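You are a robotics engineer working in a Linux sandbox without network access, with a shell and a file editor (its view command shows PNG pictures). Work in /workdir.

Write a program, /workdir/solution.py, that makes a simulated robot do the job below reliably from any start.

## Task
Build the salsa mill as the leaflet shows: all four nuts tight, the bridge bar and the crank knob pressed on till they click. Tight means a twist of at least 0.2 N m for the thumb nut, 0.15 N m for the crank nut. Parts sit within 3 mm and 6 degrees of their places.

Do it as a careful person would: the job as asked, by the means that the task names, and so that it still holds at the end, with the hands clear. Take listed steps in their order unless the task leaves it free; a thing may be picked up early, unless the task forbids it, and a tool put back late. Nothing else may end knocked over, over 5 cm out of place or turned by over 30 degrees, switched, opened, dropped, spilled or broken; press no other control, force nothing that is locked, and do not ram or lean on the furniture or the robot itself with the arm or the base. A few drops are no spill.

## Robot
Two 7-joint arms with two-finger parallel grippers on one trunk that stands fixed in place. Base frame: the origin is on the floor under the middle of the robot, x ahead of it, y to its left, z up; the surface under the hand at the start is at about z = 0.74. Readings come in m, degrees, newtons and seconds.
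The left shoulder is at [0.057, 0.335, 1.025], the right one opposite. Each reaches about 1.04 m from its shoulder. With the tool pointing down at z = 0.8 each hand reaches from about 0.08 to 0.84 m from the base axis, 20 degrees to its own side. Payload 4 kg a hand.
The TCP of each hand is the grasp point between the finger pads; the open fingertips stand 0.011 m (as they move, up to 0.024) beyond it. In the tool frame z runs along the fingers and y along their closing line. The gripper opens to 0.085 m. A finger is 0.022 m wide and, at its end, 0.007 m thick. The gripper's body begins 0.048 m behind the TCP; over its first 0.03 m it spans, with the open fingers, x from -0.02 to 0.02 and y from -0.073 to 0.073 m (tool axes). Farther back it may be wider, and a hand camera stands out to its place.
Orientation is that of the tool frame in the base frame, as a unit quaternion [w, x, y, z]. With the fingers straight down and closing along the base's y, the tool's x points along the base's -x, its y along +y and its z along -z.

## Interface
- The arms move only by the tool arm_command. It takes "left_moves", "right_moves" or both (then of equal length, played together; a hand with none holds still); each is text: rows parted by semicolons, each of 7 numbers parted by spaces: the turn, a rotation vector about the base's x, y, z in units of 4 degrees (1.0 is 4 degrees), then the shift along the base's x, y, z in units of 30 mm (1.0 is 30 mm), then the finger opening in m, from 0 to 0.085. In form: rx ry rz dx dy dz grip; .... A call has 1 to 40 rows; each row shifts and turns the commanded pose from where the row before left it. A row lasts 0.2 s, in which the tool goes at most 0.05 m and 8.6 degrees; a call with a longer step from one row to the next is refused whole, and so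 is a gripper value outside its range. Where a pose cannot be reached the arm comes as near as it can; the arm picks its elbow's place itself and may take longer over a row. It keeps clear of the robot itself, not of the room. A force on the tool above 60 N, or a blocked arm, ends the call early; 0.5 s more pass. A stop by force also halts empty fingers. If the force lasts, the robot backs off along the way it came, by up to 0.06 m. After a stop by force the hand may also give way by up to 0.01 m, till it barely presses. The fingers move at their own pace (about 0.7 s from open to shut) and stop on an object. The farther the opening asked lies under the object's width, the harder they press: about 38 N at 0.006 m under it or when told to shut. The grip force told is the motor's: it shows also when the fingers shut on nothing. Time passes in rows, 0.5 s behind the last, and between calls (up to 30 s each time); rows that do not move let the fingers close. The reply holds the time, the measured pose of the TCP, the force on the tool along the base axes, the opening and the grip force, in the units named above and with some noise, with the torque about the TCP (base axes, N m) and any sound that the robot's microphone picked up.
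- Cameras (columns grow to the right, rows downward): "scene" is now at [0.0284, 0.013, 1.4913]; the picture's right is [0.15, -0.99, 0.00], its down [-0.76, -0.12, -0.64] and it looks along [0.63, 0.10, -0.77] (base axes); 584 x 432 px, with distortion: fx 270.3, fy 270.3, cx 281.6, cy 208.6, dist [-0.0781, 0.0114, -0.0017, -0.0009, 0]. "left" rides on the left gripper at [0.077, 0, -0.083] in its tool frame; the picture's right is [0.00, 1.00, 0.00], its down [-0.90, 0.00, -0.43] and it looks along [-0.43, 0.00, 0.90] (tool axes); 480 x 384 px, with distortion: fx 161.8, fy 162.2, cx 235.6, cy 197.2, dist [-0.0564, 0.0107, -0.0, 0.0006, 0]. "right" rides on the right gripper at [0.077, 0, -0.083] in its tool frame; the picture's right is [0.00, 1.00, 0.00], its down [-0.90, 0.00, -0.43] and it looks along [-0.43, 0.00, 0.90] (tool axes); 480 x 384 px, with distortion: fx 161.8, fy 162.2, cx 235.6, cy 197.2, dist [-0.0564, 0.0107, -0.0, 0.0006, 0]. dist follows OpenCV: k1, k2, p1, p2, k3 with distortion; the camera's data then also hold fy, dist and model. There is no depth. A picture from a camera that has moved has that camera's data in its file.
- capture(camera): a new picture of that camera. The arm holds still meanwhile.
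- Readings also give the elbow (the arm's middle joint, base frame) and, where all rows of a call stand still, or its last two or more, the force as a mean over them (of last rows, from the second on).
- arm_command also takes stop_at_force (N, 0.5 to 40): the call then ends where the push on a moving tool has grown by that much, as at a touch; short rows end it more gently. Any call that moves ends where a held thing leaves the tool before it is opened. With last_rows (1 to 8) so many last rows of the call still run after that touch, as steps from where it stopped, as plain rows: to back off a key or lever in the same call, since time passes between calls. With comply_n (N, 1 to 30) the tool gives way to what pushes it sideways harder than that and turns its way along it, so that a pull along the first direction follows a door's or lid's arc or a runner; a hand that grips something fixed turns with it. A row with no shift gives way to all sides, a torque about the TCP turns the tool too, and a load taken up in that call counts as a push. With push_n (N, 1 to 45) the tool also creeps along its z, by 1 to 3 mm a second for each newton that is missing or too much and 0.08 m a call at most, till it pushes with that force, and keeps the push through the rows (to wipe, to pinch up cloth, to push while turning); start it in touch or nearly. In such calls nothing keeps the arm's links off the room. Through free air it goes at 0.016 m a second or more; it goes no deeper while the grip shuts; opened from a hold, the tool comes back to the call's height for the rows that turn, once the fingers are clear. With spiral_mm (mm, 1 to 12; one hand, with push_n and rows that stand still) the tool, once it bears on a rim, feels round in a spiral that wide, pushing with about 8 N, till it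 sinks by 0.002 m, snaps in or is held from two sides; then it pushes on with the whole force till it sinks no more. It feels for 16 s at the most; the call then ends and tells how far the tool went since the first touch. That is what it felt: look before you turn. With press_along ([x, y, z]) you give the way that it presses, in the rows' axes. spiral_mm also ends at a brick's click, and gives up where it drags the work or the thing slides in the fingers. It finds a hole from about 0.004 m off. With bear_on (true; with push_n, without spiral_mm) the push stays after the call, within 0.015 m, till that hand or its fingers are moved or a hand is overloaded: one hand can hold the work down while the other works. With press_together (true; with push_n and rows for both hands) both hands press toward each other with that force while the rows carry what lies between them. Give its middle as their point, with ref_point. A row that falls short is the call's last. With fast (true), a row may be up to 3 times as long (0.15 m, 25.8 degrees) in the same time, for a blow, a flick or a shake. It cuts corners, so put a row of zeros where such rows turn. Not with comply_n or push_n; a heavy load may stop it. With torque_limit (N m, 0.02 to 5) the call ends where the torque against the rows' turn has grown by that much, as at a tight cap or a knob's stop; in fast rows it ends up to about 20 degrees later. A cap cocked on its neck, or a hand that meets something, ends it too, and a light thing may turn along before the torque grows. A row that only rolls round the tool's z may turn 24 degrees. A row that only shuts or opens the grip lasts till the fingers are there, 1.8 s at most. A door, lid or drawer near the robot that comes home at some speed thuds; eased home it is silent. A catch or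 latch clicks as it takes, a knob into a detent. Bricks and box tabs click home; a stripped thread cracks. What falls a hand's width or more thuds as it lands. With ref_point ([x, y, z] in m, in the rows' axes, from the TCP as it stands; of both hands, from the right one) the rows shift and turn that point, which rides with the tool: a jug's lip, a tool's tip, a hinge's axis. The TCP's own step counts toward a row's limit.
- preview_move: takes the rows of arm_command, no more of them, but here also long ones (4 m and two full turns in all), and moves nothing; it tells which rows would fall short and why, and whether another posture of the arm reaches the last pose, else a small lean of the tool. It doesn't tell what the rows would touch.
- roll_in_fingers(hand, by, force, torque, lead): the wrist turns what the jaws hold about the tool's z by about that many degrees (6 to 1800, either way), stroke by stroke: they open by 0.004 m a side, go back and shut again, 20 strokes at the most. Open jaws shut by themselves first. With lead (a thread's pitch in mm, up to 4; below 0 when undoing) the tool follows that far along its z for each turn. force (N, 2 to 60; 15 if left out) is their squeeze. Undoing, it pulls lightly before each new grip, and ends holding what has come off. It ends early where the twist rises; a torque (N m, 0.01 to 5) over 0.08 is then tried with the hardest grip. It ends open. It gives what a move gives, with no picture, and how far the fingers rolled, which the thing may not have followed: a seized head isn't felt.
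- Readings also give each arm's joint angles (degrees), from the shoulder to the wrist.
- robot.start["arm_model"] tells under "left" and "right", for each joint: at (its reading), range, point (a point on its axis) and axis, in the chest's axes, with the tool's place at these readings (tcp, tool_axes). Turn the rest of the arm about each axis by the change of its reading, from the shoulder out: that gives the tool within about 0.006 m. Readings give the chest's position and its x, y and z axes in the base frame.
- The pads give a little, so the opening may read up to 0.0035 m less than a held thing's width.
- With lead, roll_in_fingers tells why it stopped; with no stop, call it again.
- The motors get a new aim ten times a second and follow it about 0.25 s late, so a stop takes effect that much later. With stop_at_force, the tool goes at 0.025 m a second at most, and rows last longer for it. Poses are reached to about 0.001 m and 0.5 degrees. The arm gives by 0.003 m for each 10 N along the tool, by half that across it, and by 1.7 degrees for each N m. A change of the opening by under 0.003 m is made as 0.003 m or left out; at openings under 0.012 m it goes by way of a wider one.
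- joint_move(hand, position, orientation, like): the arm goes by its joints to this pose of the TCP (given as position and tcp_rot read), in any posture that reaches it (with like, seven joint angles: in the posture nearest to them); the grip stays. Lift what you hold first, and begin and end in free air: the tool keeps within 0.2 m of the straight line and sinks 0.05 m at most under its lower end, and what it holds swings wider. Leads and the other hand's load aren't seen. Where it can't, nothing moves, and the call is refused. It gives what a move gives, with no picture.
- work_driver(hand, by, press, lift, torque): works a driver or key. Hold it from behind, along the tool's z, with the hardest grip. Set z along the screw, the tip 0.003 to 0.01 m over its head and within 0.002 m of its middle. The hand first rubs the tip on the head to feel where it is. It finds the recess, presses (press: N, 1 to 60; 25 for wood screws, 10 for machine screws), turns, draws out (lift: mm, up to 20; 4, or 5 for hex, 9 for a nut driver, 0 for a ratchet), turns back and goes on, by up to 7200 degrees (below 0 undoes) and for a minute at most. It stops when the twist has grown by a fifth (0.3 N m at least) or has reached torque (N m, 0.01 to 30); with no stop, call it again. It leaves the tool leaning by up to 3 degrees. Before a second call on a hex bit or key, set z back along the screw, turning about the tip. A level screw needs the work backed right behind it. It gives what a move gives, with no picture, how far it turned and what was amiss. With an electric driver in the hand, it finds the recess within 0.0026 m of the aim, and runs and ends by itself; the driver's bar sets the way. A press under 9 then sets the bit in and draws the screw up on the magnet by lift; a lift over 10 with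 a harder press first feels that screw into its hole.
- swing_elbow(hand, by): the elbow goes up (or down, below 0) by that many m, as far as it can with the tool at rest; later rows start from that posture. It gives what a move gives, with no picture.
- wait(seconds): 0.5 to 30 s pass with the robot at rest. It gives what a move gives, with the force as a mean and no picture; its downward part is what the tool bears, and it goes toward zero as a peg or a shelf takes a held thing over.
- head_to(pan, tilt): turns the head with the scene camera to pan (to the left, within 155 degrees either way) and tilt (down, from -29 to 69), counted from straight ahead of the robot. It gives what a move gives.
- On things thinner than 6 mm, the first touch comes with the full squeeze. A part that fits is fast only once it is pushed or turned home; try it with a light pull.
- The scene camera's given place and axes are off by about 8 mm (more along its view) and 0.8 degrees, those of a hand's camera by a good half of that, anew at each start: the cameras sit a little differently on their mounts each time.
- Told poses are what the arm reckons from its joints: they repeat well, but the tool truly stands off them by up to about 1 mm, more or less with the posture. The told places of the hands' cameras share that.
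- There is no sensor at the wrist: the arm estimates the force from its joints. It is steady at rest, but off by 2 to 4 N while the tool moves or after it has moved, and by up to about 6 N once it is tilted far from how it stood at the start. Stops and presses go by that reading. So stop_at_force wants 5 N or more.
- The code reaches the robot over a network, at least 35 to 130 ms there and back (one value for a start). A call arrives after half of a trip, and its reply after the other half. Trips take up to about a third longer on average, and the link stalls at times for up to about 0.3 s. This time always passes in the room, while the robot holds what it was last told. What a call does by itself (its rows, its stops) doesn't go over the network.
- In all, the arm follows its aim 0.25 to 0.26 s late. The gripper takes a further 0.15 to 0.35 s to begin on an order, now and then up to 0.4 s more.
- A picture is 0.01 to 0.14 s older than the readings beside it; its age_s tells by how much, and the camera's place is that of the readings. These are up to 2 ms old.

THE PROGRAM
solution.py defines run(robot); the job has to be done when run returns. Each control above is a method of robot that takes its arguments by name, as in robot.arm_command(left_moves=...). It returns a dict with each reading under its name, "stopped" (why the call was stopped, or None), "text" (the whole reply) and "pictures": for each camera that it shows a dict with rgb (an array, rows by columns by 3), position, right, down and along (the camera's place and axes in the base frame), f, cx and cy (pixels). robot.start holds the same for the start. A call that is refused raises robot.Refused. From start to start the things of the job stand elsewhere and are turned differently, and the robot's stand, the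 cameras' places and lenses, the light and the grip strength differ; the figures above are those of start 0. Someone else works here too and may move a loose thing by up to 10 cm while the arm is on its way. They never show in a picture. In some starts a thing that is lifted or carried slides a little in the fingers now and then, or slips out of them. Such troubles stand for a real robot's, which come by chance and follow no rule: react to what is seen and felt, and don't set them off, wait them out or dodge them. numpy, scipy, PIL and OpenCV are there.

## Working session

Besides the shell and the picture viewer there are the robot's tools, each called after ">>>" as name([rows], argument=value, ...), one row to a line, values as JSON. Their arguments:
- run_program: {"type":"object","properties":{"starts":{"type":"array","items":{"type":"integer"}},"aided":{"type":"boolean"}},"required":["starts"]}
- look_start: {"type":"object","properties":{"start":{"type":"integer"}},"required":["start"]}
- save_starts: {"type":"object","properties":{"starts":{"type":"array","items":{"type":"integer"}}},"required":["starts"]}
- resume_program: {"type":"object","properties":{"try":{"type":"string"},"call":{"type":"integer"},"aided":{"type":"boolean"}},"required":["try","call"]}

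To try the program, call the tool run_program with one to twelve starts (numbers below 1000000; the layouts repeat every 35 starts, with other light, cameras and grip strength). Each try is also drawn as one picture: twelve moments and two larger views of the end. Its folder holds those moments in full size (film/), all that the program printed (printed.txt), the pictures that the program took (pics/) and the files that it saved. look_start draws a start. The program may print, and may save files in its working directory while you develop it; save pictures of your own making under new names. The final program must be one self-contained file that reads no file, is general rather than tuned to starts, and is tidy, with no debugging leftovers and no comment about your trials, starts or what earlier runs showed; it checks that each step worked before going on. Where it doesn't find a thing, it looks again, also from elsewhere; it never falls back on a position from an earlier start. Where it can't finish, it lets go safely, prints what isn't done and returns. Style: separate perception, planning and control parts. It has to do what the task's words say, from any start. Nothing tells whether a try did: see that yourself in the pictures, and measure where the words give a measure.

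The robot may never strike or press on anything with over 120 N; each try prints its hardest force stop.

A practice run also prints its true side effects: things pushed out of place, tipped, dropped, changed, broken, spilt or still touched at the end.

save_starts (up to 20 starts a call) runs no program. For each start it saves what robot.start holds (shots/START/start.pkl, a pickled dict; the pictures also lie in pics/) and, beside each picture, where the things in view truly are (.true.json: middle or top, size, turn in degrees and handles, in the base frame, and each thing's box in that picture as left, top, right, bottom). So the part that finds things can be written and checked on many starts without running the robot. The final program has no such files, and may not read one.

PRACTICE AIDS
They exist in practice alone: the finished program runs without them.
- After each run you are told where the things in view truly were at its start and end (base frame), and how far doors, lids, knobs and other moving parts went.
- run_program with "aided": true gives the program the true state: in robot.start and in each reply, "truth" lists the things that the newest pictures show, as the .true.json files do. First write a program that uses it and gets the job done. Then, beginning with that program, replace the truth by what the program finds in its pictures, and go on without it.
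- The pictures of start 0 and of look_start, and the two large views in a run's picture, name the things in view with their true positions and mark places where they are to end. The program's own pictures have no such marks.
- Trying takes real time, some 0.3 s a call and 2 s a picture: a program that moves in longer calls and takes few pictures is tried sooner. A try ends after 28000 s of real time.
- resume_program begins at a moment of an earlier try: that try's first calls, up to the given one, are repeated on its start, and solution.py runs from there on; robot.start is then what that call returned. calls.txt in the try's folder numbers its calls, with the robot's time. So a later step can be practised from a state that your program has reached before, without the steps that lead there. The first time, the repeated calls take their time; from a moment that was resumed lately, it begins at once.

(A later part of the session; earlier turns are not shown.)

```bash
cd /workdir; cp -r src src_backup_d; grep "^==" runs/023_start24/trace.txt | cut -c1-200 | sed -n 1,90p
```

```text
== #29 [44/4] mount left (1.68) 9
== #57 [91/7] mount right (1.39) 9
== #57 [113/12] leaflet [(0.61, '(953 -152 740)', 20), (0.3, '(819 313 741)', 0), (0.51, '(961 -178 741)', 19), (0.3, '(818 281 741)', 0), (0.45, '(950 -138 741)', 18), (0.32, '(819 339 742)', 0)]
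== #57 [127/16] find base 4 [(0.6, '(705 103 809)', 0), (0.59, '(705 103 809)', 0)] 1
== #57 [160/25] find ring 4 [(0.57, '(712 440 766)', 0), (0.57, '(712 440 766)', 0)] 1
== #57 [161/26] board ring 0.25 0 (702 440 764) -91
== #57 [175/29] find bar 7 [(0.62, '(485 -137 766)', 0), (0.62, '(485 -137 766)', 0)] 1
== #57 [176/30] board bar 0.47 180 (485 -136 764) -89
== #57 [209/40] find hopper 7 [(0.69, '(758 -115 788)', 0), (0.69, '(758 -115 788)', 0)] 1
== #57 [212/41] find bowl 5 [(0.64, '(500 320 775)', 0), (0.64, '(500 320 775)', 0)] 1
== #57 [214/42] find sieve 7 [(0.76, '(490 89 750)', 0), (0.76, '(490 89 750)', 0)] 1
== #57 [216/43] find crank 2 [(0.72, '(487 -291 781)', 0), (0.72, '(487 -291 781)', 0)] 1
== #57 [219/44] find leg 15 [(0.65, '(662 265 797)', 0), (0.65, '(662 265 797)', 0), (0.63, '(782 265 796)', 0), (0.63, '(782 265 796)', 0)] 3
== #57 [222/45] find rotor 4 [(0.78, '(846 -379 782)', 0), (0.78, '(846 -379 782)', 0)] 1
== #57 [224/46] find knob 7 [(0.78, '(553 -370 758)', 65), (0.78, '(553 -370 758)', 65)] 1
== #57 [237/52] find thumb nut 45 [(0.73, '(557 543 754)', 0), (0.73, '(557 543 754)', 0), (0.73, '(557 543 754)', 0), (0.73, '(557 543 754)', 0)] 3
== #57 [238/53] find crank nut 7 [(0.74, '(839 -269 746)', 0), (0.74, '(839 -269 746)', 0)] 1
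== #57 [255/64] find spring 21 [(0.64, '(596 -55 757)', 0), (0.64, '(596 -55 757)', 0)] 1
== #69 [299/66]   mill 0.64 (0.3 -0.2 -0.3) 0.3 (705.0 102.5 735.0)
== #76 [313/67] find sieve 2 [(0.67, '(490 89 748)', 0), (0.67, '(490 89 748)', 0)] 1
== #76 [314/69] plan sieve left aside 0.7 lean [0, 0] open (29)
== #80 [319/69] still there sieve 0.91 (1.3 0.0 0.6) 0.4
== #87 [329/69] in hand sieve 0.82 6 (0.1 0.1 0.1) [0.1 0.1 0. ]
== #91 [339/70] in hand sieve 0.83 6 (-0.0 0.0 -2.2) [-0.2 -0.4 -0. ]
== #94 [347/70] lowered True (1.0 0.3 13.0)
== #108 [374/72]   mill 0.64 (0.1 -0.2 -0.0) -0.0 (705.1 102.3 735.0)
== #108 [377/74] drag left 0.9 (-69 -9 0)
== #112 [386/74] still there base 0.71 (-0.9 -2.1 0.5) 0.9
== #129 [420/76]   mill 0.64 (3.8 6.7 -0.4) 1.4 (638.5 98.1 735.1)
== #130 [431/80] drag right 0.9 (-70 -7 0)
== #134 [439/80] still there base 0.74 (-0.2 -0.2 2.0) 0.4
== #152 [477/82]   mill 0.66 (5.1 -5.3 -2.1) -1.4 (573.8 85.7 735.0)
== #152 [481/85] drag left 0.9 (-30 -0 0)
== #156 [490/85] still there base 0.65 (-0.3 -0.8 -0.1) 0.5
== #173 [521/87]   mill 0.65 (6.1 0.3 -0.1) -1.8 (549.5 85.3 734.8)
== #180 [531/87] find bowl 2 [(0.57, '(500 320 775)', 0), (0.57, '(500 320 775)', 0)] 1
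== #180 [532/88] inspected bowl (500 320 746) off (-49.4 235.1 -8.5) 0.0 68.64
== #180 [534/90] plan bowl left seat 0.3 lean [0, 0] open (19)
== #184 [539/90] still there bowl 0.66 (0.4 -0.4 0.1) 0.5
== #191 [550/90] in hand bowl 0.56 6 (0.1 0.1 -1.2) [-0.1 -0.2 -1.4]
== #195 [561/90] in hand bowl 0.56 6 (-0.0 -0.3 -0.1) [-0.1  0.1 -0.1]
== #195 [561/90]   mill 0.45 (-0.8 0.8 4.7) -0.4 (548.8 86.0 739.5)
== #198 [566/90] lowered False (-0.1 0.4 -2.0)
== #207 [579/91]   mill 0.43 (1.1 -0.8 -0.5) 0.2 (549.9 85.3 739.0)
== #207 [579/91] sits bowl 0.57 (-2.0 -1.0 -5.2) 0.4 [(0.57, '(-2 -1 -5)'), (0.26, '(5 -1 10)'), (0.28, '(-2 0 23)')]
== #207 [579/91] inspected bowl (548 84 754) off (-2.0 -1.0 -5.2) 0.4 1.15
== #207 [583/95] plan bowl left seat 0.2 lean [0, 0] open (19)
== #212 [590/95] still there bowl 0.59 (0.1 -0.1 0.3) 0.6
== #219 [601/95] in hand bowl 0.58 6 (0.1 -0.2 -0.8) [-0.5 -0.3 -1.5]
== #224 [614/95] in hand bowl 0.57 6 (-0.0 0.1 -0.3) [ 0.1  0.3 -0.1]
== #224 [614/95]   mill 0.48 (-1.4 -0.2 -0.1) -0.8 (548.5 85.0 738.8)
== #227 [619/95] lowered False (-0.2 0.6 -2.7)
== #237 [635/96]   mill 0.49 (0.2 -0.4 0.3) 1.6 (548.7 84.6 739.1)
== #237 [635/96] sits bowl 0.64 (-0.3 -0.3 -5.1) 0.2 [(0.64, '(-0 -0 -5)'), (0.25, '(1 1 8)'), (0.31, '(-1 0 23)')]
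== #237 [635/96] inspected bowl (548 84 754) off (-0.3 -0.3 -5.1) 0.2 1.14
== #237 [639/100] plan bowl left seat 0.2 lean [0, 0] open (19)
== #241 [647/100] still there bowl 0.61 (0.4 -0.2 0.1) 0.1
== #248 [658/100] in hand bowl 0.59 6 (-0.2 -0.2 -0.9) [-0.5 -0.8  1.1]
== #251 [662/100] in hand bowl 0.6 6 (0.0 0.0 -0.0) [ 0.  -0.1 -0. ]
== #251 [662/100]   mill 0.46 (-0.1 1.5 0.5) -0.9 (548.6 86.1 739.5)
== #254 [668/100] lowered False (0.4 0.1 -1.8)
== #263 [680/101]   mill 0.42 (1.0 -0.8 -0.7) 0.2 (549.7 85.3 738.8)
== #263 [681/101] sits bowl 0.59 (-1.6 -0.6 -5.0) 0.3 [(0.59, '(-2 -1 -5)'), (0.25, '(3 0 10)'), (0.27, '(-2 0 23)')]
== #263 [681/101] inspected bowl (548 85 754) off (-1.6 -0.6 -5.0) 0.3 1.1
== #263 [684/104] plan bowl left seat 0.2 lean [0, 0] open (19)
== #269 [696/104] still there bowl 0.66 (-0.3 0.3 0.3) 0.6
== #276 [707/104] in hand bowl 0.62 6 (0.1 0.0 -0.5) [-0.1 -0.4 -0.8]
== #281 [717/105] in hand bowl 0.63 6 (0.0 -0.0 0.1) [ 0.1 -0.   0. ]
== #281 [717/105]   mill 0.63 (-2.3 2.8 0.6) 1.5 (547.4 88.1 739.4)
== #284 [722/105] lowered False (-0.9 -0.5 -2.3)
== #295 [740/105]   mill 0.47 (1.9 -1.7 -0.2) -0.8 (549.3 86.4 739.2)
== #295 [740/105] sits bowl 0.59 (-0.7 1.0 -5.3) 0.1 [(0.59, '(-1 1 -5)'), (0.23, '(3 0 9)'), (0.3, '(-1 2 22)')]
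== #295 [740/105] inspected bowl (549 87 754) off (-0.7 1.0 -5.3) 0.1 1.18
== #295 [745/109] plan bowl left seat 0.2 lean [0, 0] open (19)
== #299 [752/110] still there bowl 0.63 (-0.1 -1.0 1.2) 0.3
== #306 [763/110] in hand bowl 0.55 6 (0.9 -0.4 -0.6) [ 0.2 -0.7  1.1]
== #309 [768/110] in hand bowl 0.55 24 (-0.0 0.0 -0.2) [ 0.1  0.  -0. ]
== #309 [768/110]   mill 0.51 (1.8 -1.2 -0.3) 1.8 (551.1 85.2 738.9)
== #312 [775/110] lowered False (-0.1 -0.3 -1.2)
== #322 [792/111]   mill 0.41 (-1.4 0.1 -0.0) -2.5 (549.7 85.3 738.9)
== #322 [792/111] sits bowl 0.56 (0.4 -0.1 -5.1) 0.3 [(0.56, '(0 -0 -5)'), (0.21, '(-1 0 9)'), (0.28, '(0 1 23)')]
== #322 [792/111] inspected bowl (550 85 754) off (0.4 -0.1 -5.1) 0.3 1.13
== #322 [796/115] plan bowl left seat 0.2 lean [0, 0] open (19)
== #327 [804/115] still there bowl 0.59 (0.1 -0.1 0.5) 0.3
== #334 [814/115] in hand bowl 0.59 6 (0.0 -0.2 -1.3) [-0.6 -0.3 -0.9]
== #337 [819/115] in hand bowl 0.56 6 (0.0 0.0 -0.1) [-0.   0.  -0.1]
== #337 [819/115]   mill 0.46 (-1.3 0.9 0.7) -0.4 (548.3 86.2 739.6)
== #340 [825/115] lowered False (0.3 0.7 -3.1)
== #350 [841/116]   mill 0.48 (0.2 -1.7 -0.5) 0.9 (548.5 84.5 739.1)
== #350 [841/116] sits bowl 0.61 (-0.2 1.0 -5.4) 0.3 [(0.61, '(-0 1 -5)'), (0.24, '(2 -0 9)'), (0.31, '(-1 2 23)')]
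```

```bash
cd /workdir; grep -h "X \(gauge\|reseat\)" runs/023_start*/trace.txt /dev/null -H | cut -c10-120; n=$(grep -n "X gauge" runs/023_start46/trace.txt | head -1 | cut -d: -f1); tail -n +$n runs/023_start46/trace.txt | cut -c1-220 | head -90
```

```text
start11/trace.txt:== #738 [4079/163] X gauge 7.6 c2 r-6 rel8 n-56
start11/trace.txt:== #762 [4278/166] X gauge -6.2 c7 r13 rel-6 n175
start11/trace.txt:== #789 [4509/167] X reseat 6.2 c8 r13 rel-5 n175 -> c14 r14 rel0 n55
start11/trace.txt:== #858 [4942/177] X gauge 2.2 c12 r12 rel0 n-87
start20/trace.txt:== #851 [4208/175] X gauge 4.9 c-8 r-12 rel4 n-171
start20/trace.txt:== #877 [4429/178] X gauge -5.8 c-6 r-1 rel-5 n68
start20/trace.txt:== #905 [4688/179] X reseat 5.8 c-5 r0 rel-5 n68 -> c-1 r1 rel-2 n-92
start20/trace.txt:== #927 [4929/183] X gauge -0.6 c-9 r-8 rel-1 n150
start21/trace.txt:== #801 [4088/169] X gauge 2.1 c0 r-2 rel2 n-61
start22/trace.txt:== #782 [4213/134] X gauge 4.1 c-7 r-12 rel5 n149
start22/trace.txt:== #807 [4477/137] X gauge -5.5 c-5 r0 rel-5 n41
start22/trace.txt:== #835 [4745/138] X reseat 5.5 c-5 r-1 rel-4 n41 -> c-2 r2 rel-4 n-125
start22/trace.txt:== #855 [4918/142] X gauge 4.1 c-9 r-13 rel4 n144
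start22/trace.txt:== #880 [5095/144] X gauge -6.2 c-9 r-3 rel-6 n18
start22/trace.txt:== #908 [5339/145] X reseat 6.2 c-11 r-7 rel-4 n19 -> c-5 r-2 rel-3 n-150
start22/trace.txt:== #928 [5537/150] X gauge 5.6 c0 r-5 rel5 n139
start22/trace.txt:== #953 [5749/152] X gauge -5.4 c1 r6 rel-5 n17
start22/trace.txt:== #981 [5977/153] X reseat 5.4 c0 r5 rel-5 n17 -> c5 r6 rel-1 n-137
start22/trace.txt:== #1001 [6135/157] X gauge 7.5 c5 r-3 rel8 n153
start22/trace.txt:== #1026 [6373/160] X gauge -6.0 c6 r11 rel-5 n28
start22/trace.txt:== #1054 [6636/161] X reseat 6.0 c5 r10 rel-5 n27 -> c9 r11 rel-2 n-119
start23/trace.txt:== #806 [4111/147] X gauge 5.6 c-6 r-12 rel6 n-9
start23/trace.txt:== #831 [4357/150] X gauge -4.5 c-6 r-1 rel-5 n-125
start23/trace.txt:== #859 [4579/151] X reseat 4.5 c-6 r-1 rel-5 n-125 -> c-2 r-2 rel0 n76
start23/trace.txt:== #879 [4775/155] X gauge 4.1 c-9 r-14 rel5 n-17
start23/trace.txt:== #905 [4962/158] X gauge -4.8 c-7 r-2 rel-5 n-140
start23/trace.txt:== #933 [5196/159] X reseat 4.8 c-6 r-2 rel-4 n-140 -> c-3 r-3 rel0 n69
start23/trace.txt:== #953 [5375/163] X gauge 3.6 c-7 r-11 rel4 n-19
start23/trace.txt:== #978 [5581/166] X gauge -5.8 c-6 r0 rel-6 n-142
start23/trace.txt:== #1006 [5785/167] X reseat 5.8 c-6 r0 rel-6 n-142 -> c-2 r-1 rel-1 n64
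start23/trace.txt:== #1028 [6194/171] X gauge 7.8 c-3 r-11 rel8 n-85
start23/trace.txt:== #1053 [6539/174] X gauge -2.5 c2 r4 rel-2 n40
start23/trace.txt:== #1076 [6686/175] X reseat 2.5 c1 r3 rel-2 n40 -> c3 r3 rel0 n4
start46/trace.txt:== #704 [3676/162] X gauge 4.4 c-7 r-11 rel4 n110
start46/trace.txt:== #728 [3882/165] X gauge -4.0 c-4 r0 rel-4 n-13
start46/trace.txt:== #755 [4096/166] X reseat 4.0 c-4 r0 rel-4 n-13 -> c109 r-77 rel186 n63
== #704 [3676/162] X gauge 4.4 c-7 r-11 rel4 n110
#706 t=2026 l arm_24  p=(546.1 101.4 1002.5) F=[0.7, -0.1, -0.5] Tz=0.04 w=38.0 q=[22, 33, -6, 69, 4, 78, 2] 
#707 t=2027 l wait1 seco=0.5 p=(546.2 101.4 1002.3) F=[0.7, 0.0, -0.5] Tz=0.01 w=38.0 q=[22, 33, -6, 69, 4, 78, 2] 
#708 pic l
== #708 [3684/162]   mill 0.67 (-0.8 -0.2 -0.8) -0.3 (543.7 101.3 741.0)
== #708 [3684/162]   part rotor 0.58 (0.1 0.5 0.0) -0.5 0.0
== #708 [3684/162]   part crank 0.78 (-0.5 -0.6 0.0) 0.3 0.0
#709 t=2033 r arm_22  p=(536.3 -13.2 980.5) F=[-1.8, 5.5, -0.6] Tz=-0.29 w=34.8 q=[37, 39, 45, 102, -86, 82, -50] 
#710 t=2035 r arm_7 stop=12 p=(539.3 10.7 963.2) F=[-1.3, 5.2, -1.6] Tz=-0.26 w=34.8 q=[39, 41, 44, 102, -89, 79, -50] 
#711 t=2036 r arm_4 stop=12 p=(539.2 20.3 956.5) F=[-1.7, 5.5, -1.6] Tz=-0.27 w=34.8 q=[40, 42, 44, 102, -91, 79, -50] 
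#712 t=2037 r arm_3 stop=12 p=(539.8 27.5 951.9) F=[-0.5, 3.8, -1.1] Tz=-0.03 w=34.8 q=[40, 43, 44, 101, -91, 78, -51] 
#713 t=2039 r arm_1  p=(539.8 27.3 951.9) F=[-0.8, 3.7, -1.1] Tz=-0.04 w=22.0 q=[40, 43, 44, 101, -91, 78, -51] 
#714 t=2040 l arm_5 stop=12 p=(546.3 100.2 982.9) F=[1.9, -1.1, -1.5] Tz=-0.15 w=38.0 q=[22, 34, -6, 71, 4, 75, 2] 
#715 t=2042 l arm_4 stop=12 p=(546.3 101.1 970.1) F=[0.9, -1.0, -1.5] Tz=0.13 w=38.0 q=[21, 35, -6, 73, 4, 73, 2] 
#716 t=2043 l arm_3 stop=12 p=(546.7 100.1 962.9) F=[2.0, 0.2, -0.3] Tz=-0.03 w=38.0 q=[22, 35, -6, 73, 4, 72, 2] 
#717 t=2069 l roll1 by=-250 lead=-1.0 torq=1 p=(546.8 99.8 964.3) F=[1.6, 1.1, -1.6] Tz=0.08 w=41.2 q=[31, 35, 11, 74, -7, 72, -60] ['fingers rolled: -250.0', 'strokes: 3']
#718 t=2070 l arm_1  p=(546.9 99.8 964.3) F=[1.6, 1.0, -1.6] Tz=0.08 w=38.4 q=[31, 35, 11, 74, -7, 72, -60] 
#719 t=2073 l arm_10 stop=20 p=(546.5 99.5 1004.1) F=[2.0, -1.1, -2.3] Tz=-0.04 w=38.4 q=[31, 33, 12, 69, -7, 78, -60] 
#720 t=2074 r arm_1  p=(539.5 27.1 952.9) F=[-2.0, 3.8, -1.6] Tz=-0.31 w=35.5 q=[40, 43, 44, 101, -91, 78, -51] 
#721 t=2076 r arm_9 stop=20 p=(536.1 -6.0 975.5) F=[-1.6, 4.7, -2.2] Tz=-0.26 w=35.5 q=[38, 40, 45, 102, -86, 81, -51] 
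#722 t=2081 r arm_22  p=(450.5 -560.7 1049.6) F=[0.5, 1.5, -0.1] Tz=-0.07 w=35.5 q=[5, 26, 56, 82, -21, 83, 51] 
#723 t=2084 l arm_8  p=(546.7 99.8 992.0) F=[1.4, -0.2, 0.5] Tz=-0.08 w=85.1 q=[28, 34, 4, 70, -3, 77, -33] 
#724 t=2085 l wait1 seco=0.5 p=(546.7 99.8 992.3) F=[1.4, -0.3, 0.4] Tz=-0.08 w=85.1 q=[28, 34, 4, 70, -3, 77, -33] 
#725 pic l
#726 t=2092 l arm_29  p=(547.3 99.7 991.9) F=[1.1, 0.3, -1.5] Tz=0.02 w=85.1 q=[6, 39, -38, 69, 23, 79, 129] 
#727 t=2093 l wait1 seco=0.5 p=(547.3 99.7 992.0) F=[1.0, 0.3, -1.4] Tz=0.04 w=85.1 q=[6, 39, -38, 69, 23, 79, 129] 
#728 pic l
== #728 [3881/164]   mill 0.54 (1.0 0.3 0.7) 0.9 (544.7 101.5 741.7)
== #728 [3881/164]   part rotor 0.56 (-0.4 0.7 0.0) 10.9 0.0
== #728 [3882/164]   part crank 0.67 (0.1 -1.1 0.0) 1.1 0.0
== #728 [3882/165] X gauge -4.0 c-4 r0 rel-4 n-13
#730 t=2101 l arm_24  p=(547.0 102.1 1002.5) F=[1.9, -0.9, -1.7] Tz=0.07 w=37.6 q=[22, 34, -6, 68, 3, 78, 3] 
#731 t=2102 l wait1 seco=0.5 p=(547.0 102.1 1002.4) F=[1.9, -0.8, -1.7] Tz=0.07 w=37.6 q=[22, 34, -6, 68, 3, 78, 3] 
#732 pic l
== #732 [3890/165]   mill 0.61 (-0.7 0.1 -1.0) -0.6 (543.9 101.7 740.8)
== #732 [3890/165]   part rotor 0.57 (-0.2 0.0 0.0) 0.7 0.0
== #732 [3890/165]   part crank 0.7 (-0.1 0.1 -0.0) 1.5 0.0
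#733 t=2108 r arm_22  p=(540.3 -14.5 979.7) F=[-2.3, 4.8, -1.5] Tz=-0.39 w=35.5 q=[36, 41, 45, 99, -85, 84, -51] 
#734 t=2110 r arm_7 stop=12 p=(541.2 9.4 963.1) F=[-1.7, 4.0, -1.7] Tz=-0.34 w=35.5 q=[38, 42, 44, 99, -88, 82, -50] 
#735 t=2111 r arm_4 stop=12 p=(541.4 19.4 955.7) F=[-1.3, 1.6, -3.0] Tz=-0.3 w=35.5 q=[38, 43, 43, 100, -89, 80, -50] 
#736 t=2112 r arm_3 stop=12 p=(542.4 26.7 952.2) F=[1.1, 2.8, -0.9] Tz=0.06 w=35.5 q=[39, 44, 43, 99, -89, 79, -51] 
#737 t=2114 r arm_1  p=(542.4 26.6 952.3) F=[1.2, 2.8, -0.7] Tz=0.07 w=10.4 q=[39, 44, 43, 99, -89, 79, -51] 
#738 t=2115 l arm_5 stop=12 p=(544.8 101.6 982.0) F=[1.7, -0.5, -1.1] Tz=0.06 w=37.6 q=[22, 34, -5, 72, 3, 75, 3] 
#739 t=2116 l arm_4 stop=12 p=(546.4 101.2 971.0) F=[1.7, -0.4, -0.4] Tz=-0.04 w=37.6 q=[22, 34, -5, 73, 3, 73, 2] 
#740 t=2118 l arm_3 stop=12 p=(546.3 102.4 962.8) F=[1.3, -0.4, -0.3] Tz=0.0 w=37.6 q=[22, 35, -5, 74, 3, 71, 2] 
#741 t=2119 l wait1 seco=0.5 p=(546.3 102.3 963.0) F=[1.3, -0.6, -0.3] Tz=0.0 w=37.6 q=[22, 35, -5, 74, 3, 71, 2] 
#742 pic l
#743 t=2121 l arm_10  p=(546.3 102.1 962.8) F=[2.1, 0.7, -1.0] Tz=-0.1 w=37.6 q=[31, 35, 10, 74, -6, 72, -56] 
#744 t=2122 l arm_1  p=(546.3 101.9 963.0) F=[2.1, 0.7, -1.3] Tz=-0.03 w=27.2 q=[31, 35, 10, 74, -6, 72, -55] 
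#745 t=2128 l arm_24 push=20 bear=True p=(547.1 101.4 962.6) F=[-2.2, 1.4, 19.8] Tz=0.01 w=27.2 q=[31, 34, 10, 74, -6, 71, -55] 
#746 t=2129 r arm_2  p=(547.2 26.2 952.7) F=[-2.4, 5.9, 0.0] Tz=-0.5 w=10.4 q=[38, 46, 43, 94, -88, 83, -51] 
#747 t=2134 l arm_24 push=20 torq=0.26 p=(546.1 99.6 960.9) F=[-2.4, -0.5, 20.6] Tz=0.03 w=26.8 q=[13, 36, -22, 74, 14, 72, 60] 
#748 t=2136 l arm_1  p=(546.9 99.9 961.0) F=[1.4, 0.4, -0.6] Tz=0.03 w=38.0 q=[13, 36, -22, 74, 14, 72, 60] 
#749 t=2140 l arm_19  p=(545.1 103.4 949.5) F=[-1.8, 0.2, 1.2] Tz=0.2 w=40.1 q=[30, 34, 10, 77, -6, 69, -55] 
#750 t=2142 l arm_1  p=(545.8 103.7 949.8) F=[2.1, -1.3, -1.2] Tz=0.05 w=0.0 q=[30, 35, 9, 76, -6, 69, -55] 
#751 t=2147 l arm_24 push=20 bear=True p=(546.0 103.1 940.0) F=[-4.3, 2.4, 20.9] Tz=0.01 w=0.0 q=[30, 35, 9, 78, -6, 67, -55] 
#752 t=2153 l arm_24 push=20 torq=0.26 p=(545.0 95.8 940.3) F=[3.3, 1.2, -0.2] Tz=0.03 w=0.0 q=[19, 36, -10, 76, 5, 68, 12] ['stopped in row 18 (left hand): the torque grew by the amount asked; the commanded pose is now 
#753 t=2154 l arm_1  p=(544.1 91.1 940.7) F=[1.1, -4.6, 1.0] Tz=0.08 w=37.6 q=[20, 36, -10, 76, 5, 67, 12] 
#754 t=2155 l wait1 seco=0.5 p=(544.1 91.1 940.7) F=[1.2, -4.6, 1.1] Tz=0.07 w=37.6 q=[20, 36, -10, 76, 5, 67, 12] 
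#755 pic l
== #755 [4096/166] X reseat 4.0 c-4 r0 rel-4 n-13 -> c109 r-77 rel186 n63
#756 t=2157 l arm_6 stop=12 p=(546.5 104.2 961.1) F=[1.7, -3.4, -4.2] Tz=0.08 w=37.6 q=[21, 35, -7, 74, 4, 72, 2] 
#757 t=2160 l roll1 by=720 lead=1.0 torq=0.26 p=(547.2 103.7 961.8) F=[0.3, -0.6, -0.1] Tz=-0.06 w=0.0 q=[21, 35, -7, 74, 4, 72, 2] ['fingers rolled: 0.0', 'strokes: 0', 'stopped: the jaws are shut, and hold nothing']
#758 t=2161 l arm_1  p=(546.9 103.0 963.4) F=[-0.2, 0.0, 0.5] Tz=0.01 w=39.5 q=[21, 35, -7, 73, 4, 72, 2] 
#759 t=2164 l arm_10 stop=20 p=(546.8 103.9 1001.6) F=[0.8, 0.3, -1.5] Tz=-0.08 w=38.0 q=[21, 34, -7, 69, 4, 78, 2] 
#760 t=2165 r arm_1  p=(547.3 26.2 951.8) F=[-2.4, 4.1, -2.4] Tz=-0.35 w=35.2 q=[38, 46, 43, 94, -88, 83, -51] 
#761 t=2167 r arm_9 stop=20 p=(547.6 -6.8 975.0) F=[-3.9, 4.6, -2.8] Tz=-0.7 w=35.2 q=[34, 43, 44, 94, -84, 86, -51] 
#762 t=2172 r arm_22  p=(450.1 -559.8 1048.8) F=[0.2, 3.4, -1.0] Tz=-0.11 w=35.2 q=[4, 26, 54, 83, -21, 82, 50] 
#763 t=2175 l arm_5  p=(545.4 101.7 989.8) F=[1.0, -0.4, -0.8] Tz=-0.05 w=85.1 q=[22, 34, -5, 70, 3, 76, -7] 
#764 t=2176 l wait1 seco=0.5 p=(545.4 101.7 990.0) F=[1.0, -0.4, -0.8] Tz=-0.04 w=85.1 q=[22, 34, -5, 70, 3, 76, -7] 
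#765 pic l
#766 t=2180 l arm_18  p=(545.8 101.4 989.4) F=[2.4, 0.6, -1.1] Tz=-0.02 w=85.1 q=[35, 34, 18, 71, -10, 77, -97] 
#767 t=2181 l wait1 seco=0.5 p=(545.8 101.4 989.5) F=[2.5, 0.6, -1.1] Tz=0.02 w=85.1 q=[35, 34, 18, 71, -10, 77, -97] 
#768 pic l
== #768 [4149/167]   mill 0.21 (0.6 -0.1 -0.3) -0.2 (544.5 101.6 740.5)
== #768 [4149/167] nut 0.31 (-0.1 -2.2 6.9)
#770 t=2187 l arm_19  p=(546.0 101.4 1002.1) F=[0.3, 1.2, -0.7] Tz=0.07 w=38.0 q=[21, 33, -7, 69, 4, 78, 2] 
#771 t=2188 l wait1 seco=0.5 p=(546.0 101.4 1002.0) F=[0.5, 1.2, -0.5] Tz=0.07 w=38.0 q=[21, 33, -7, 69, 4, 78, 2] 
#772 pic l
== #772 [4155/167]   mill 0.25 (-0.5 0.5 -0.9) 0.1 (543.5 102.2 739.9)
#773 t=2193 r arm_22  p=(540.0 -14.8 978.5) F=[-2.8, 5.2, -1.4] Tz=-0.32 w=35.2 q=[36, 41, 45, 99, -85, 84, -50] 
#774 t=2195 r arm_7 stop=12 p=(540.7 10.4 962.9) F=[-2.3, 2.8, -1.3] Tz=-0.34 w=35.2 q=[38, 43, 44, 98, -88, 83, -51] 
#775 t=2197 r arm_4 stop=12 p=(542.1 20.1 955.3) F=[-3.5, 4.6, 0.0] Tz=-0.47 w=35.2 q=[38, 44, 44, 98, -89, 82, -50] 
#776 t=2198 r arm_3 stop=12 p=(542.1 26.3 950.8) F=[-3.0, 4.2, -1.0] Tz=-0.31 w=35.2 q=[39, 44, 43, 98, -89, 81, -50] 
#777 t=2199 r arm_1  p=(542.1 26.3 950.8) F=[-3.7, 3.6, -1.8] Tz=-0.51 w=10.1 q=[39, 44, 43, 98, -90, 81, -50] 
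#778 t=2201 l arm_6 stop=12 p=(545.5 99.3 981.0) F=[1.9, -0.2, -0.9] Tz=-0.01 w=38.0 q=[21, 34, -7, 71, 4, 75, 2] 
#779 t=2202 l arm_4 stop=12 p=(545.6 100.6 970.7) F=[2.0, -0.4, -0.7] Tz=0.0 w=38.0 q=[21, 35, -7, 73, 4, 73, 2] 
#780 t=2203 l arm_3 stop=12 p=(546.7 99.5 970.2) F=[0.3, -1.3, 0.2] Tz=-0.05 w=38.0 q=[21, 34, -7, 73, 4, 73, 2] ["stopped in row 3 (left hand): the force on the tool changed by as much as was asked; the commanded pose n
#781 t=2206 l arm_9 stop=20 p=(546.3 99.7 1009.9) F=[1.6, 0.8, -1.5] Tz=-0.09 w=38.0 q=[21, 33, -7, 68, 4, 79, 2] 
#782 t=2206 l arm_1  p=(546.3 99.6 1010.0) F=[1.6, 0.7, -1.3] Tz=-0.09 w=38.0 q=[21, 33, -7, 68, 4, 79, 2] 
```

```bash
cd /workdir; cat src/e_calibrate.py src/d_view.py
```

```text
def texture_features(view):
    """Bearings and descriptors of the textured spots in the part of a picture that the fingers leave free."""
    grey = cv2.resize(cv2.cvtColor(view.rgb, cv2.COLOR_RGB2GRAY), None, fx=2, fy=2, interpolation=cv2.INTER_CUBIC)
    free = np.zeros(grey.shape, np.uint8)
    free[:int(len(grey) * 0.6)] = 255
    finder = cv2.SIFT_create(1200, contrastThreshold=0.02, enable_precise_upscale=True)
    spots, descriptors = finder.detectAndCompute(grey, free)
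    if len(spots) < 2:
        return np.zeros((0, 3)), np.zeros((0, 128), np.float32)
    pixels = (np.array([spot.pt for spot in spots]) + 0.5) / 2 - 0.5
    return view.bearings(pixels), np.sqrt(descriptors / descriptors.sum(1, keepdims=True)).astype(np.float32)


def calibrate_mount(views):
    """Where a hand camera truly sits on its tool, from spots matched between views.

    Returns the mount and the spread of its position.
    """
    features = [texture_features(view) for view in views]
    matches = [(i, j, *features[i][0][best.queryIdx], *features[j][0][best.trainIdx])
               for i, j in itertools.combinations(range(len(views)), 2)
               if len(features[i][0]) and len(features[j][0]) and norm(views[i].pose.p - views[j].pose.p) > 0.03
               for best, second in cv2.BFMatcher().knnMatch(features[i][1], features[j][1], k=2)
               if best.distance < 0.75 * second.distance]
    if len(matches) < 30:
        return NOMINAL_MOUNT, np.inf
    matches = np.array(matches)
    first, second = matches[:, :2].astype(int).T
    nominal = [view.tool @ NOMINAL_MOUNT for view in views]
    places, axes = np.array([pose.p for pose in nominal]), np.array([pose.R for pose in nominal])
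    spread = np.array([4 * MM, 4 * MM, 7 * MM, 0.01, 0.01, 0.01])

    def crossing(error):
        """Per match: by how many pixels its two rays miss each other, their range, and where they meet."""
        eyes, turns = places + axes @ (error * spread)[:3], axes @ spin((error * spread)[3:])
        a = np.einsum("nij,nj->ni", turns[first], matches[:, 2:5])
        b = np.einsum("nij,nj->ni", turns[second], matches[:, 5:8])
        baseline = eyes[second] - eyes[first]
        plane_a, plane_b, both = np.cross(baseline, b), np.cross(a, baseline), np.cross(a, b)
        miss = (a * plane_a).sum(1) / np.sqrt((plane_a ** 2 + plane_b ** 2).sum(1)) * views[0].matrix[0, 0]
        reach = (plane_a * both).sum(1) / np.maximum((both ** 2).sum(1), 1e-12)
        return miss, reach, eyes[first] + a * reach[:, None]

    error = np.zeros(6)
    miss, reach, _ = crossing(error)
    usable = (np.abs(miss) < 12) & (reach > 0.05) & (reach < 0.6)
    for scale in (3, 1, 0.4, 0.25):
        fit = least_squares(lambda e: np.r_[crossing(e)[0][usable], 0.1 * e], error, loss="cauchy", f_scale=scale)
        error = fit.x
    doubt = 0.3 * np.sqrt(np.diag(np.linalg.pinv(fit.jac.T @ fit.jac))) * spread
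    return NOMINAL_MOUNT @ Pose((error * spread)[:3], spin((error * spread)[3:])), norm(doubt[:3])


def table_grey(views):
    """The tone of the table, which makes up most of the darker spots in pictures taken from above."""
    tones = np.vstack([(view.tones(view.rgb[20:230:3, 20:-20:3]) + view.camera.grey).reshape(-1, 3) for view in views])
    darkest, darker = np.percentile(tones[:, 0], [5, 40])
    return np.median(tones[(tones[:, 0] >= darkest) & (tones[:, 0] <= darker)], axis=0)


# ======================================================================================
# Perception: pictures
# ======================================================================================

NOMINAL_MOUNT = Pose([0.077, 0, -0.083], turn(Y_AXIS, -25.5) @ turn(UP, 90))


class Camera:
    """What is learnt about a hand camera: where it sits on its tool, and how it shows the table's grey."""

    def __init__(self):
        self.mount, self.grey = NOMINAL_MOUNT, np.zeros(3, np.float32)


class View:
    """One picture of a hand camera. It is placed from the TCP reading, in the frame that the arm moves in."""

    def __init__(self, picture, camera, tcp, opening):
        self.rgb, self.camera, self.opening = np.ascontiguousarray(picture["rgb"]), camera, opening
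        axes = Rotation.from_matrix(np.array([picture["right"], picture["down"], picture["along"]]).T).as_matrix()
        self.tool = Pose(tcp, axes @ NOMINAL_MOUNT.R.T)
        self.matrix = np.array([[picture["f"], 0, picture["cx"]],
                                [0, picture.get("fy", picture["f"]), picture["cy"]], [0, 0, 1.0]])
        self.distortion = np.array(picture.get("dist", np.zeros(5)), float)

    @property
    def pose(self):
        return self.tool @ self.camera.mount

    def channels(self):
        """Brightness and two colour differences, for finding edges."""
        mixing = np.array([[0.25, 0.5, 0.25], [0.9, -0.9, 0], [0.4, 0.4, -0.8]])
        return cv2.transform(cv2.GaussianBlur(self.rgb.astype(np.float32), (0, 0), 0.5), mixing)

    def tones(self, colours):
        """Logarithmic brightness, redness and yellowness of an image, counted from the table's grey."""
        mixing = np.array([[1 / 3, 1 / 3, 1 / 3], [1, -1, 0], [0, 1, -1]])
        return cv2.transform(np.log(colours.astype(np.float32) + 6), mixing) - self.camera.grey

    def project(self, points):
        """Pixels of points; those behind the camera or far off its axis come out far outside."""
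        local = self.pose.local(points).reshape(-1, 3)
        x, y = (local[:, :2] / np.maximum(local[:, 2:], 1e-3)).T
        r2 = x * x + y * y
        k1, k2, p1, p2, k3 = self.distortion
        gain = 1 + r2 * (k1 + r2 * (k2 + r2 * k3))
        u = (x * gain + 2 * p1 * x * y + p2 * (r2 + 2 * x * x)) * self.matrix[0, 0] + self.matrix[0, 2]
        v = (y * gain + p1 * (r2 + 2 * y * y) + 2 * p2 * x * y) * self.matrix[1, 1] + self.matrix[1, 2]
        return np.where(((local[:, 2] > 0.01) & (r2 < 5))[:, None], np.c_[u, v], -1000.0)

    def bearings(self, pixels):
        """Unit rays through pixels, in the camera's axes."""
        flat = cv2.undistortPointsIter(np.array(pixels, float).reshape(-1, 1, 2), self.matrix, self.distortion,
                                       None, None, (cv2.TERM_CRITERIA_COUNT, 25, 0)).reshape(-1, 2)
        return unit(np.c_[flat, np.ones(len(flat))])

    def at_height(self, pixels, z):
        rays = self.bearings(pixels) @ self.pose.R.T
        return self.pose.p + rays * ((z - self.pose.p[2]) / np.minimum(rays[:, 2], -1e-3))[:, None]

    def free_range(self):
        """Per pixel, how far the camera sees before the hand is in the way; 0 along the picture's border."""
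        rows, columns = self.rgb.shape[:2]
        grid = np.stack(np.meshgrid(np.arange(1, columns, 3), np.arange(1, rows, 3)), axis=-1)
        camera = self.tool.inverse() @ self.pose
        rays = self.bearings(grid) @ camera.R.T
        ranges = np.min([box.first_hit(camera.p, rays) for box in hand_boxes(self.opening)[:-1]], axis=0)
        ranges = np.minimum(ranges, 9).reshape(grid.shape[:2]).astype(np.float32)
        ranges = cv2.erode(cv2.resize(ranges, (columns, rows), interpolation=cv2.INTER_NEAREST), np.ones((3, 3)))
        return np.pad(ranges[5:-5, 5:-5], 5).astype(np.float16)

    def shows(self, points, others=()):
        """Which points lie in the picture, hidden neither by the hand nor by other (shape, pose) pairs."""
        columns, rows = np.clip(self.project(points) + 0.5, 0, np.array(self.rgb.shape[1::-1]) - 1).astype(int).T
        seen = self.free_range[rows, columns] > 0.99 * norm(points - self.pose.p, axis=1)
        seen[seen] = unhidden(self.pose.p, points[seen], others)
        return seen


def sample(image, pixels):
    """Interpolates an image at an array of pixel positions (rows, columns, 2)."""
    return cv2.remap(image, pixels.astype(np.float32), None, cv2.INTER_CUBIC, borderMode=cv2.BORDER_REPLICATE)


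class Edges:
    """The visible edges of a posed shape in some views, with the contrast steps found across each.

    For every edge point, `offsets` and `strengths` list the steps along its normal in the picture,
    and `motion` tells how many pixels it moves along that normal for a small shift and turn of the shape.
    """

    PEAKS = 5

    def __init__(self, shape, pose, views, reach, others=(), pivot=None):
        self.centre = pose.apply(shape.middle if pivot is None else pivot)
        found = [self.measure(shape, pose, view, reach, others) for view in views]
        found = [part for part in found if part is not None]
        self.count = sum(len(part[0]) for part in found)
        if self.count:
            self.motion, self.offsets, self.strengths, self.outline = map(np.concatenate, zip(*found))

    def measure(self, shape, pose, view, reach, others):
        points, tangents, normals, outline = shape.edges(pose.local(view.pose.p))
        points, tangents, normals = pose.apply(points), tangents @ pose.R.T, normals @ pose.R.T
        pixels = view.project(points)
        slopes = np.stack([(view.project(points + step) - pixels) / 1e-4 for step in np.eye(3) * 1e-4], axis=2)
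        along = np.einsum("nij,nj->ni", slopes, tangents)
        keep = view.shows(points, others) & (norm(along, axis=1) > 0.2 * norm(slopes, axis=(1, 2)))
        if not keep.any():
            return None
        points, normals, outline, pixels, slopes, along = (a[keep] for a in (points, normals, outline, pixels, slopes,
                                                                             unit(along)))
        across = along[:, ::-1] * [1, -1]
        per_shift = np.einsum("ni,nij->nj", across, slopes)
        outward = np.where((per_shift * normals).sum(1) < 0, -1.0, 1.0)[:, None]
        across, per_shift = across * outward, per_shift * outward
        steps = np.arange(-reach - 1.25, reach + 1.3, 0.5)
        line = pixels[:, None] + steps[None, :, None] * across[:, None]
        profile = sum(sample(view.channels, line + side * along[:, None]) for side in (-1, 0, 1)) / 3
        slope = norm(profile[:, 3:] - profile[:, :-3], axis=2) / 1.5
        left, middle, right = slope[:, :-2], slope[:, 1:-1], slope[:, 2:]
        height = np.where((middle >= left) & (middle > right), middle, 0)
        place = steps[1:-4] + 0.75 + 0.25 * (left - right) / np.minimum(left - 2 * middle + right, -1e-6)
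        best = np.argsort(-height, axis=1)[:, :self.PEAKS]
        height, place = np.take_along_axis(height, best, 1), np.take_along_axis(place, best, 1)
        faint = 1.5 + 0.04 * np.median(profile[..., 0], axis=1, keepdims=True)
        strength = height ** 2 / (height ** 2 + faint ** 2)
        motion = np.c_[per_shift, np.cross(points - self.centre, per_shift)]
        return motion, np.where(height > 0, place, 99), strength, outline

    def support(self, blur, change=np.zeros(6)):
        """Per edge point, how well a contrast step backs it after a small change of pose: 0 to 1."""
        miss = (self.offsets - (self.motion @ change)[:, None]) / blur
        return (self.strengths * np.exp(-0.5 * np.minimum(miss * miss, 50))).max(1)

    def solve(self, prior, offset, blurs):
        """The small change of pose that best explains the steps, under a Gaussian prior on it."""
        change = np.zeros(6)
        for blur in blurs:
            miss = self.offsets - (self.motion @ change)[:, None]
            weights = self.strengths * np.exp(-0.5 * np.minimum((miss / blur) ** 2, 50))
            weights /= weights.sum(1, keepdims=True) + 0.25
            scale = 0.25 / blur ** 2
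            information = (self.motion * weights.sum(1)[:, None]).T @ self.motion * scale + prior
            pull = self.motion.T @ (weights * self.offsets).sum(1) * scale - prior @ offset
            change = np.linalg.solve(information, pull)
        return change


def moved_by(pose, centre, change):
    return pose.turned(spin(change[3:]), centre).shifted(change[:3])


def looseness(xy, z, tilt, yaw, R=np.eye(3)):
    """The information matrix of a prior with these spreads, in the axes R; xy and tilt may be pairs."""
    spread = np.r_[np.broadcast_to(xy, 2), z, np.radians(np.broadcast_to(tilt, 2)), np.radians(yaw)]
    axes = np.kron(np.eye(2), R)
    return axes @ np.diag(1 / spread ** 2) @ axes.T


def refine(shape, pose, views, prior, others=(), blurs=(2.0, 1.0, 0.6), pivot=None):
    """Draws a pose onto the edges in the views; returns it with the share of its edges that are backed.

    The prior bounds the shift of the pivot, a point of the shape, and the turn about it.
    """
    start, pivot = pose, shape.middle if pivot is None else pivot
    for blur in blurs:
        edges = Edges(shape, pose, views, 2.5 * blur + 1, others, pivot)
        if edges.count < 12:
            return start, 0.0
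        offset = np.r_[edges.centre - start.apply(pivot), rotvec_of(pose.R @ start.R.T)]
        change = edges.solve(prior, offset, [blur] * 3 + [blur * 0.8] * 3)
        pose = moved_by(pose, edges.centre, change)
    return pose, float(np.average(edges.support(0.7, change), weights=1 + edges.outline))
```

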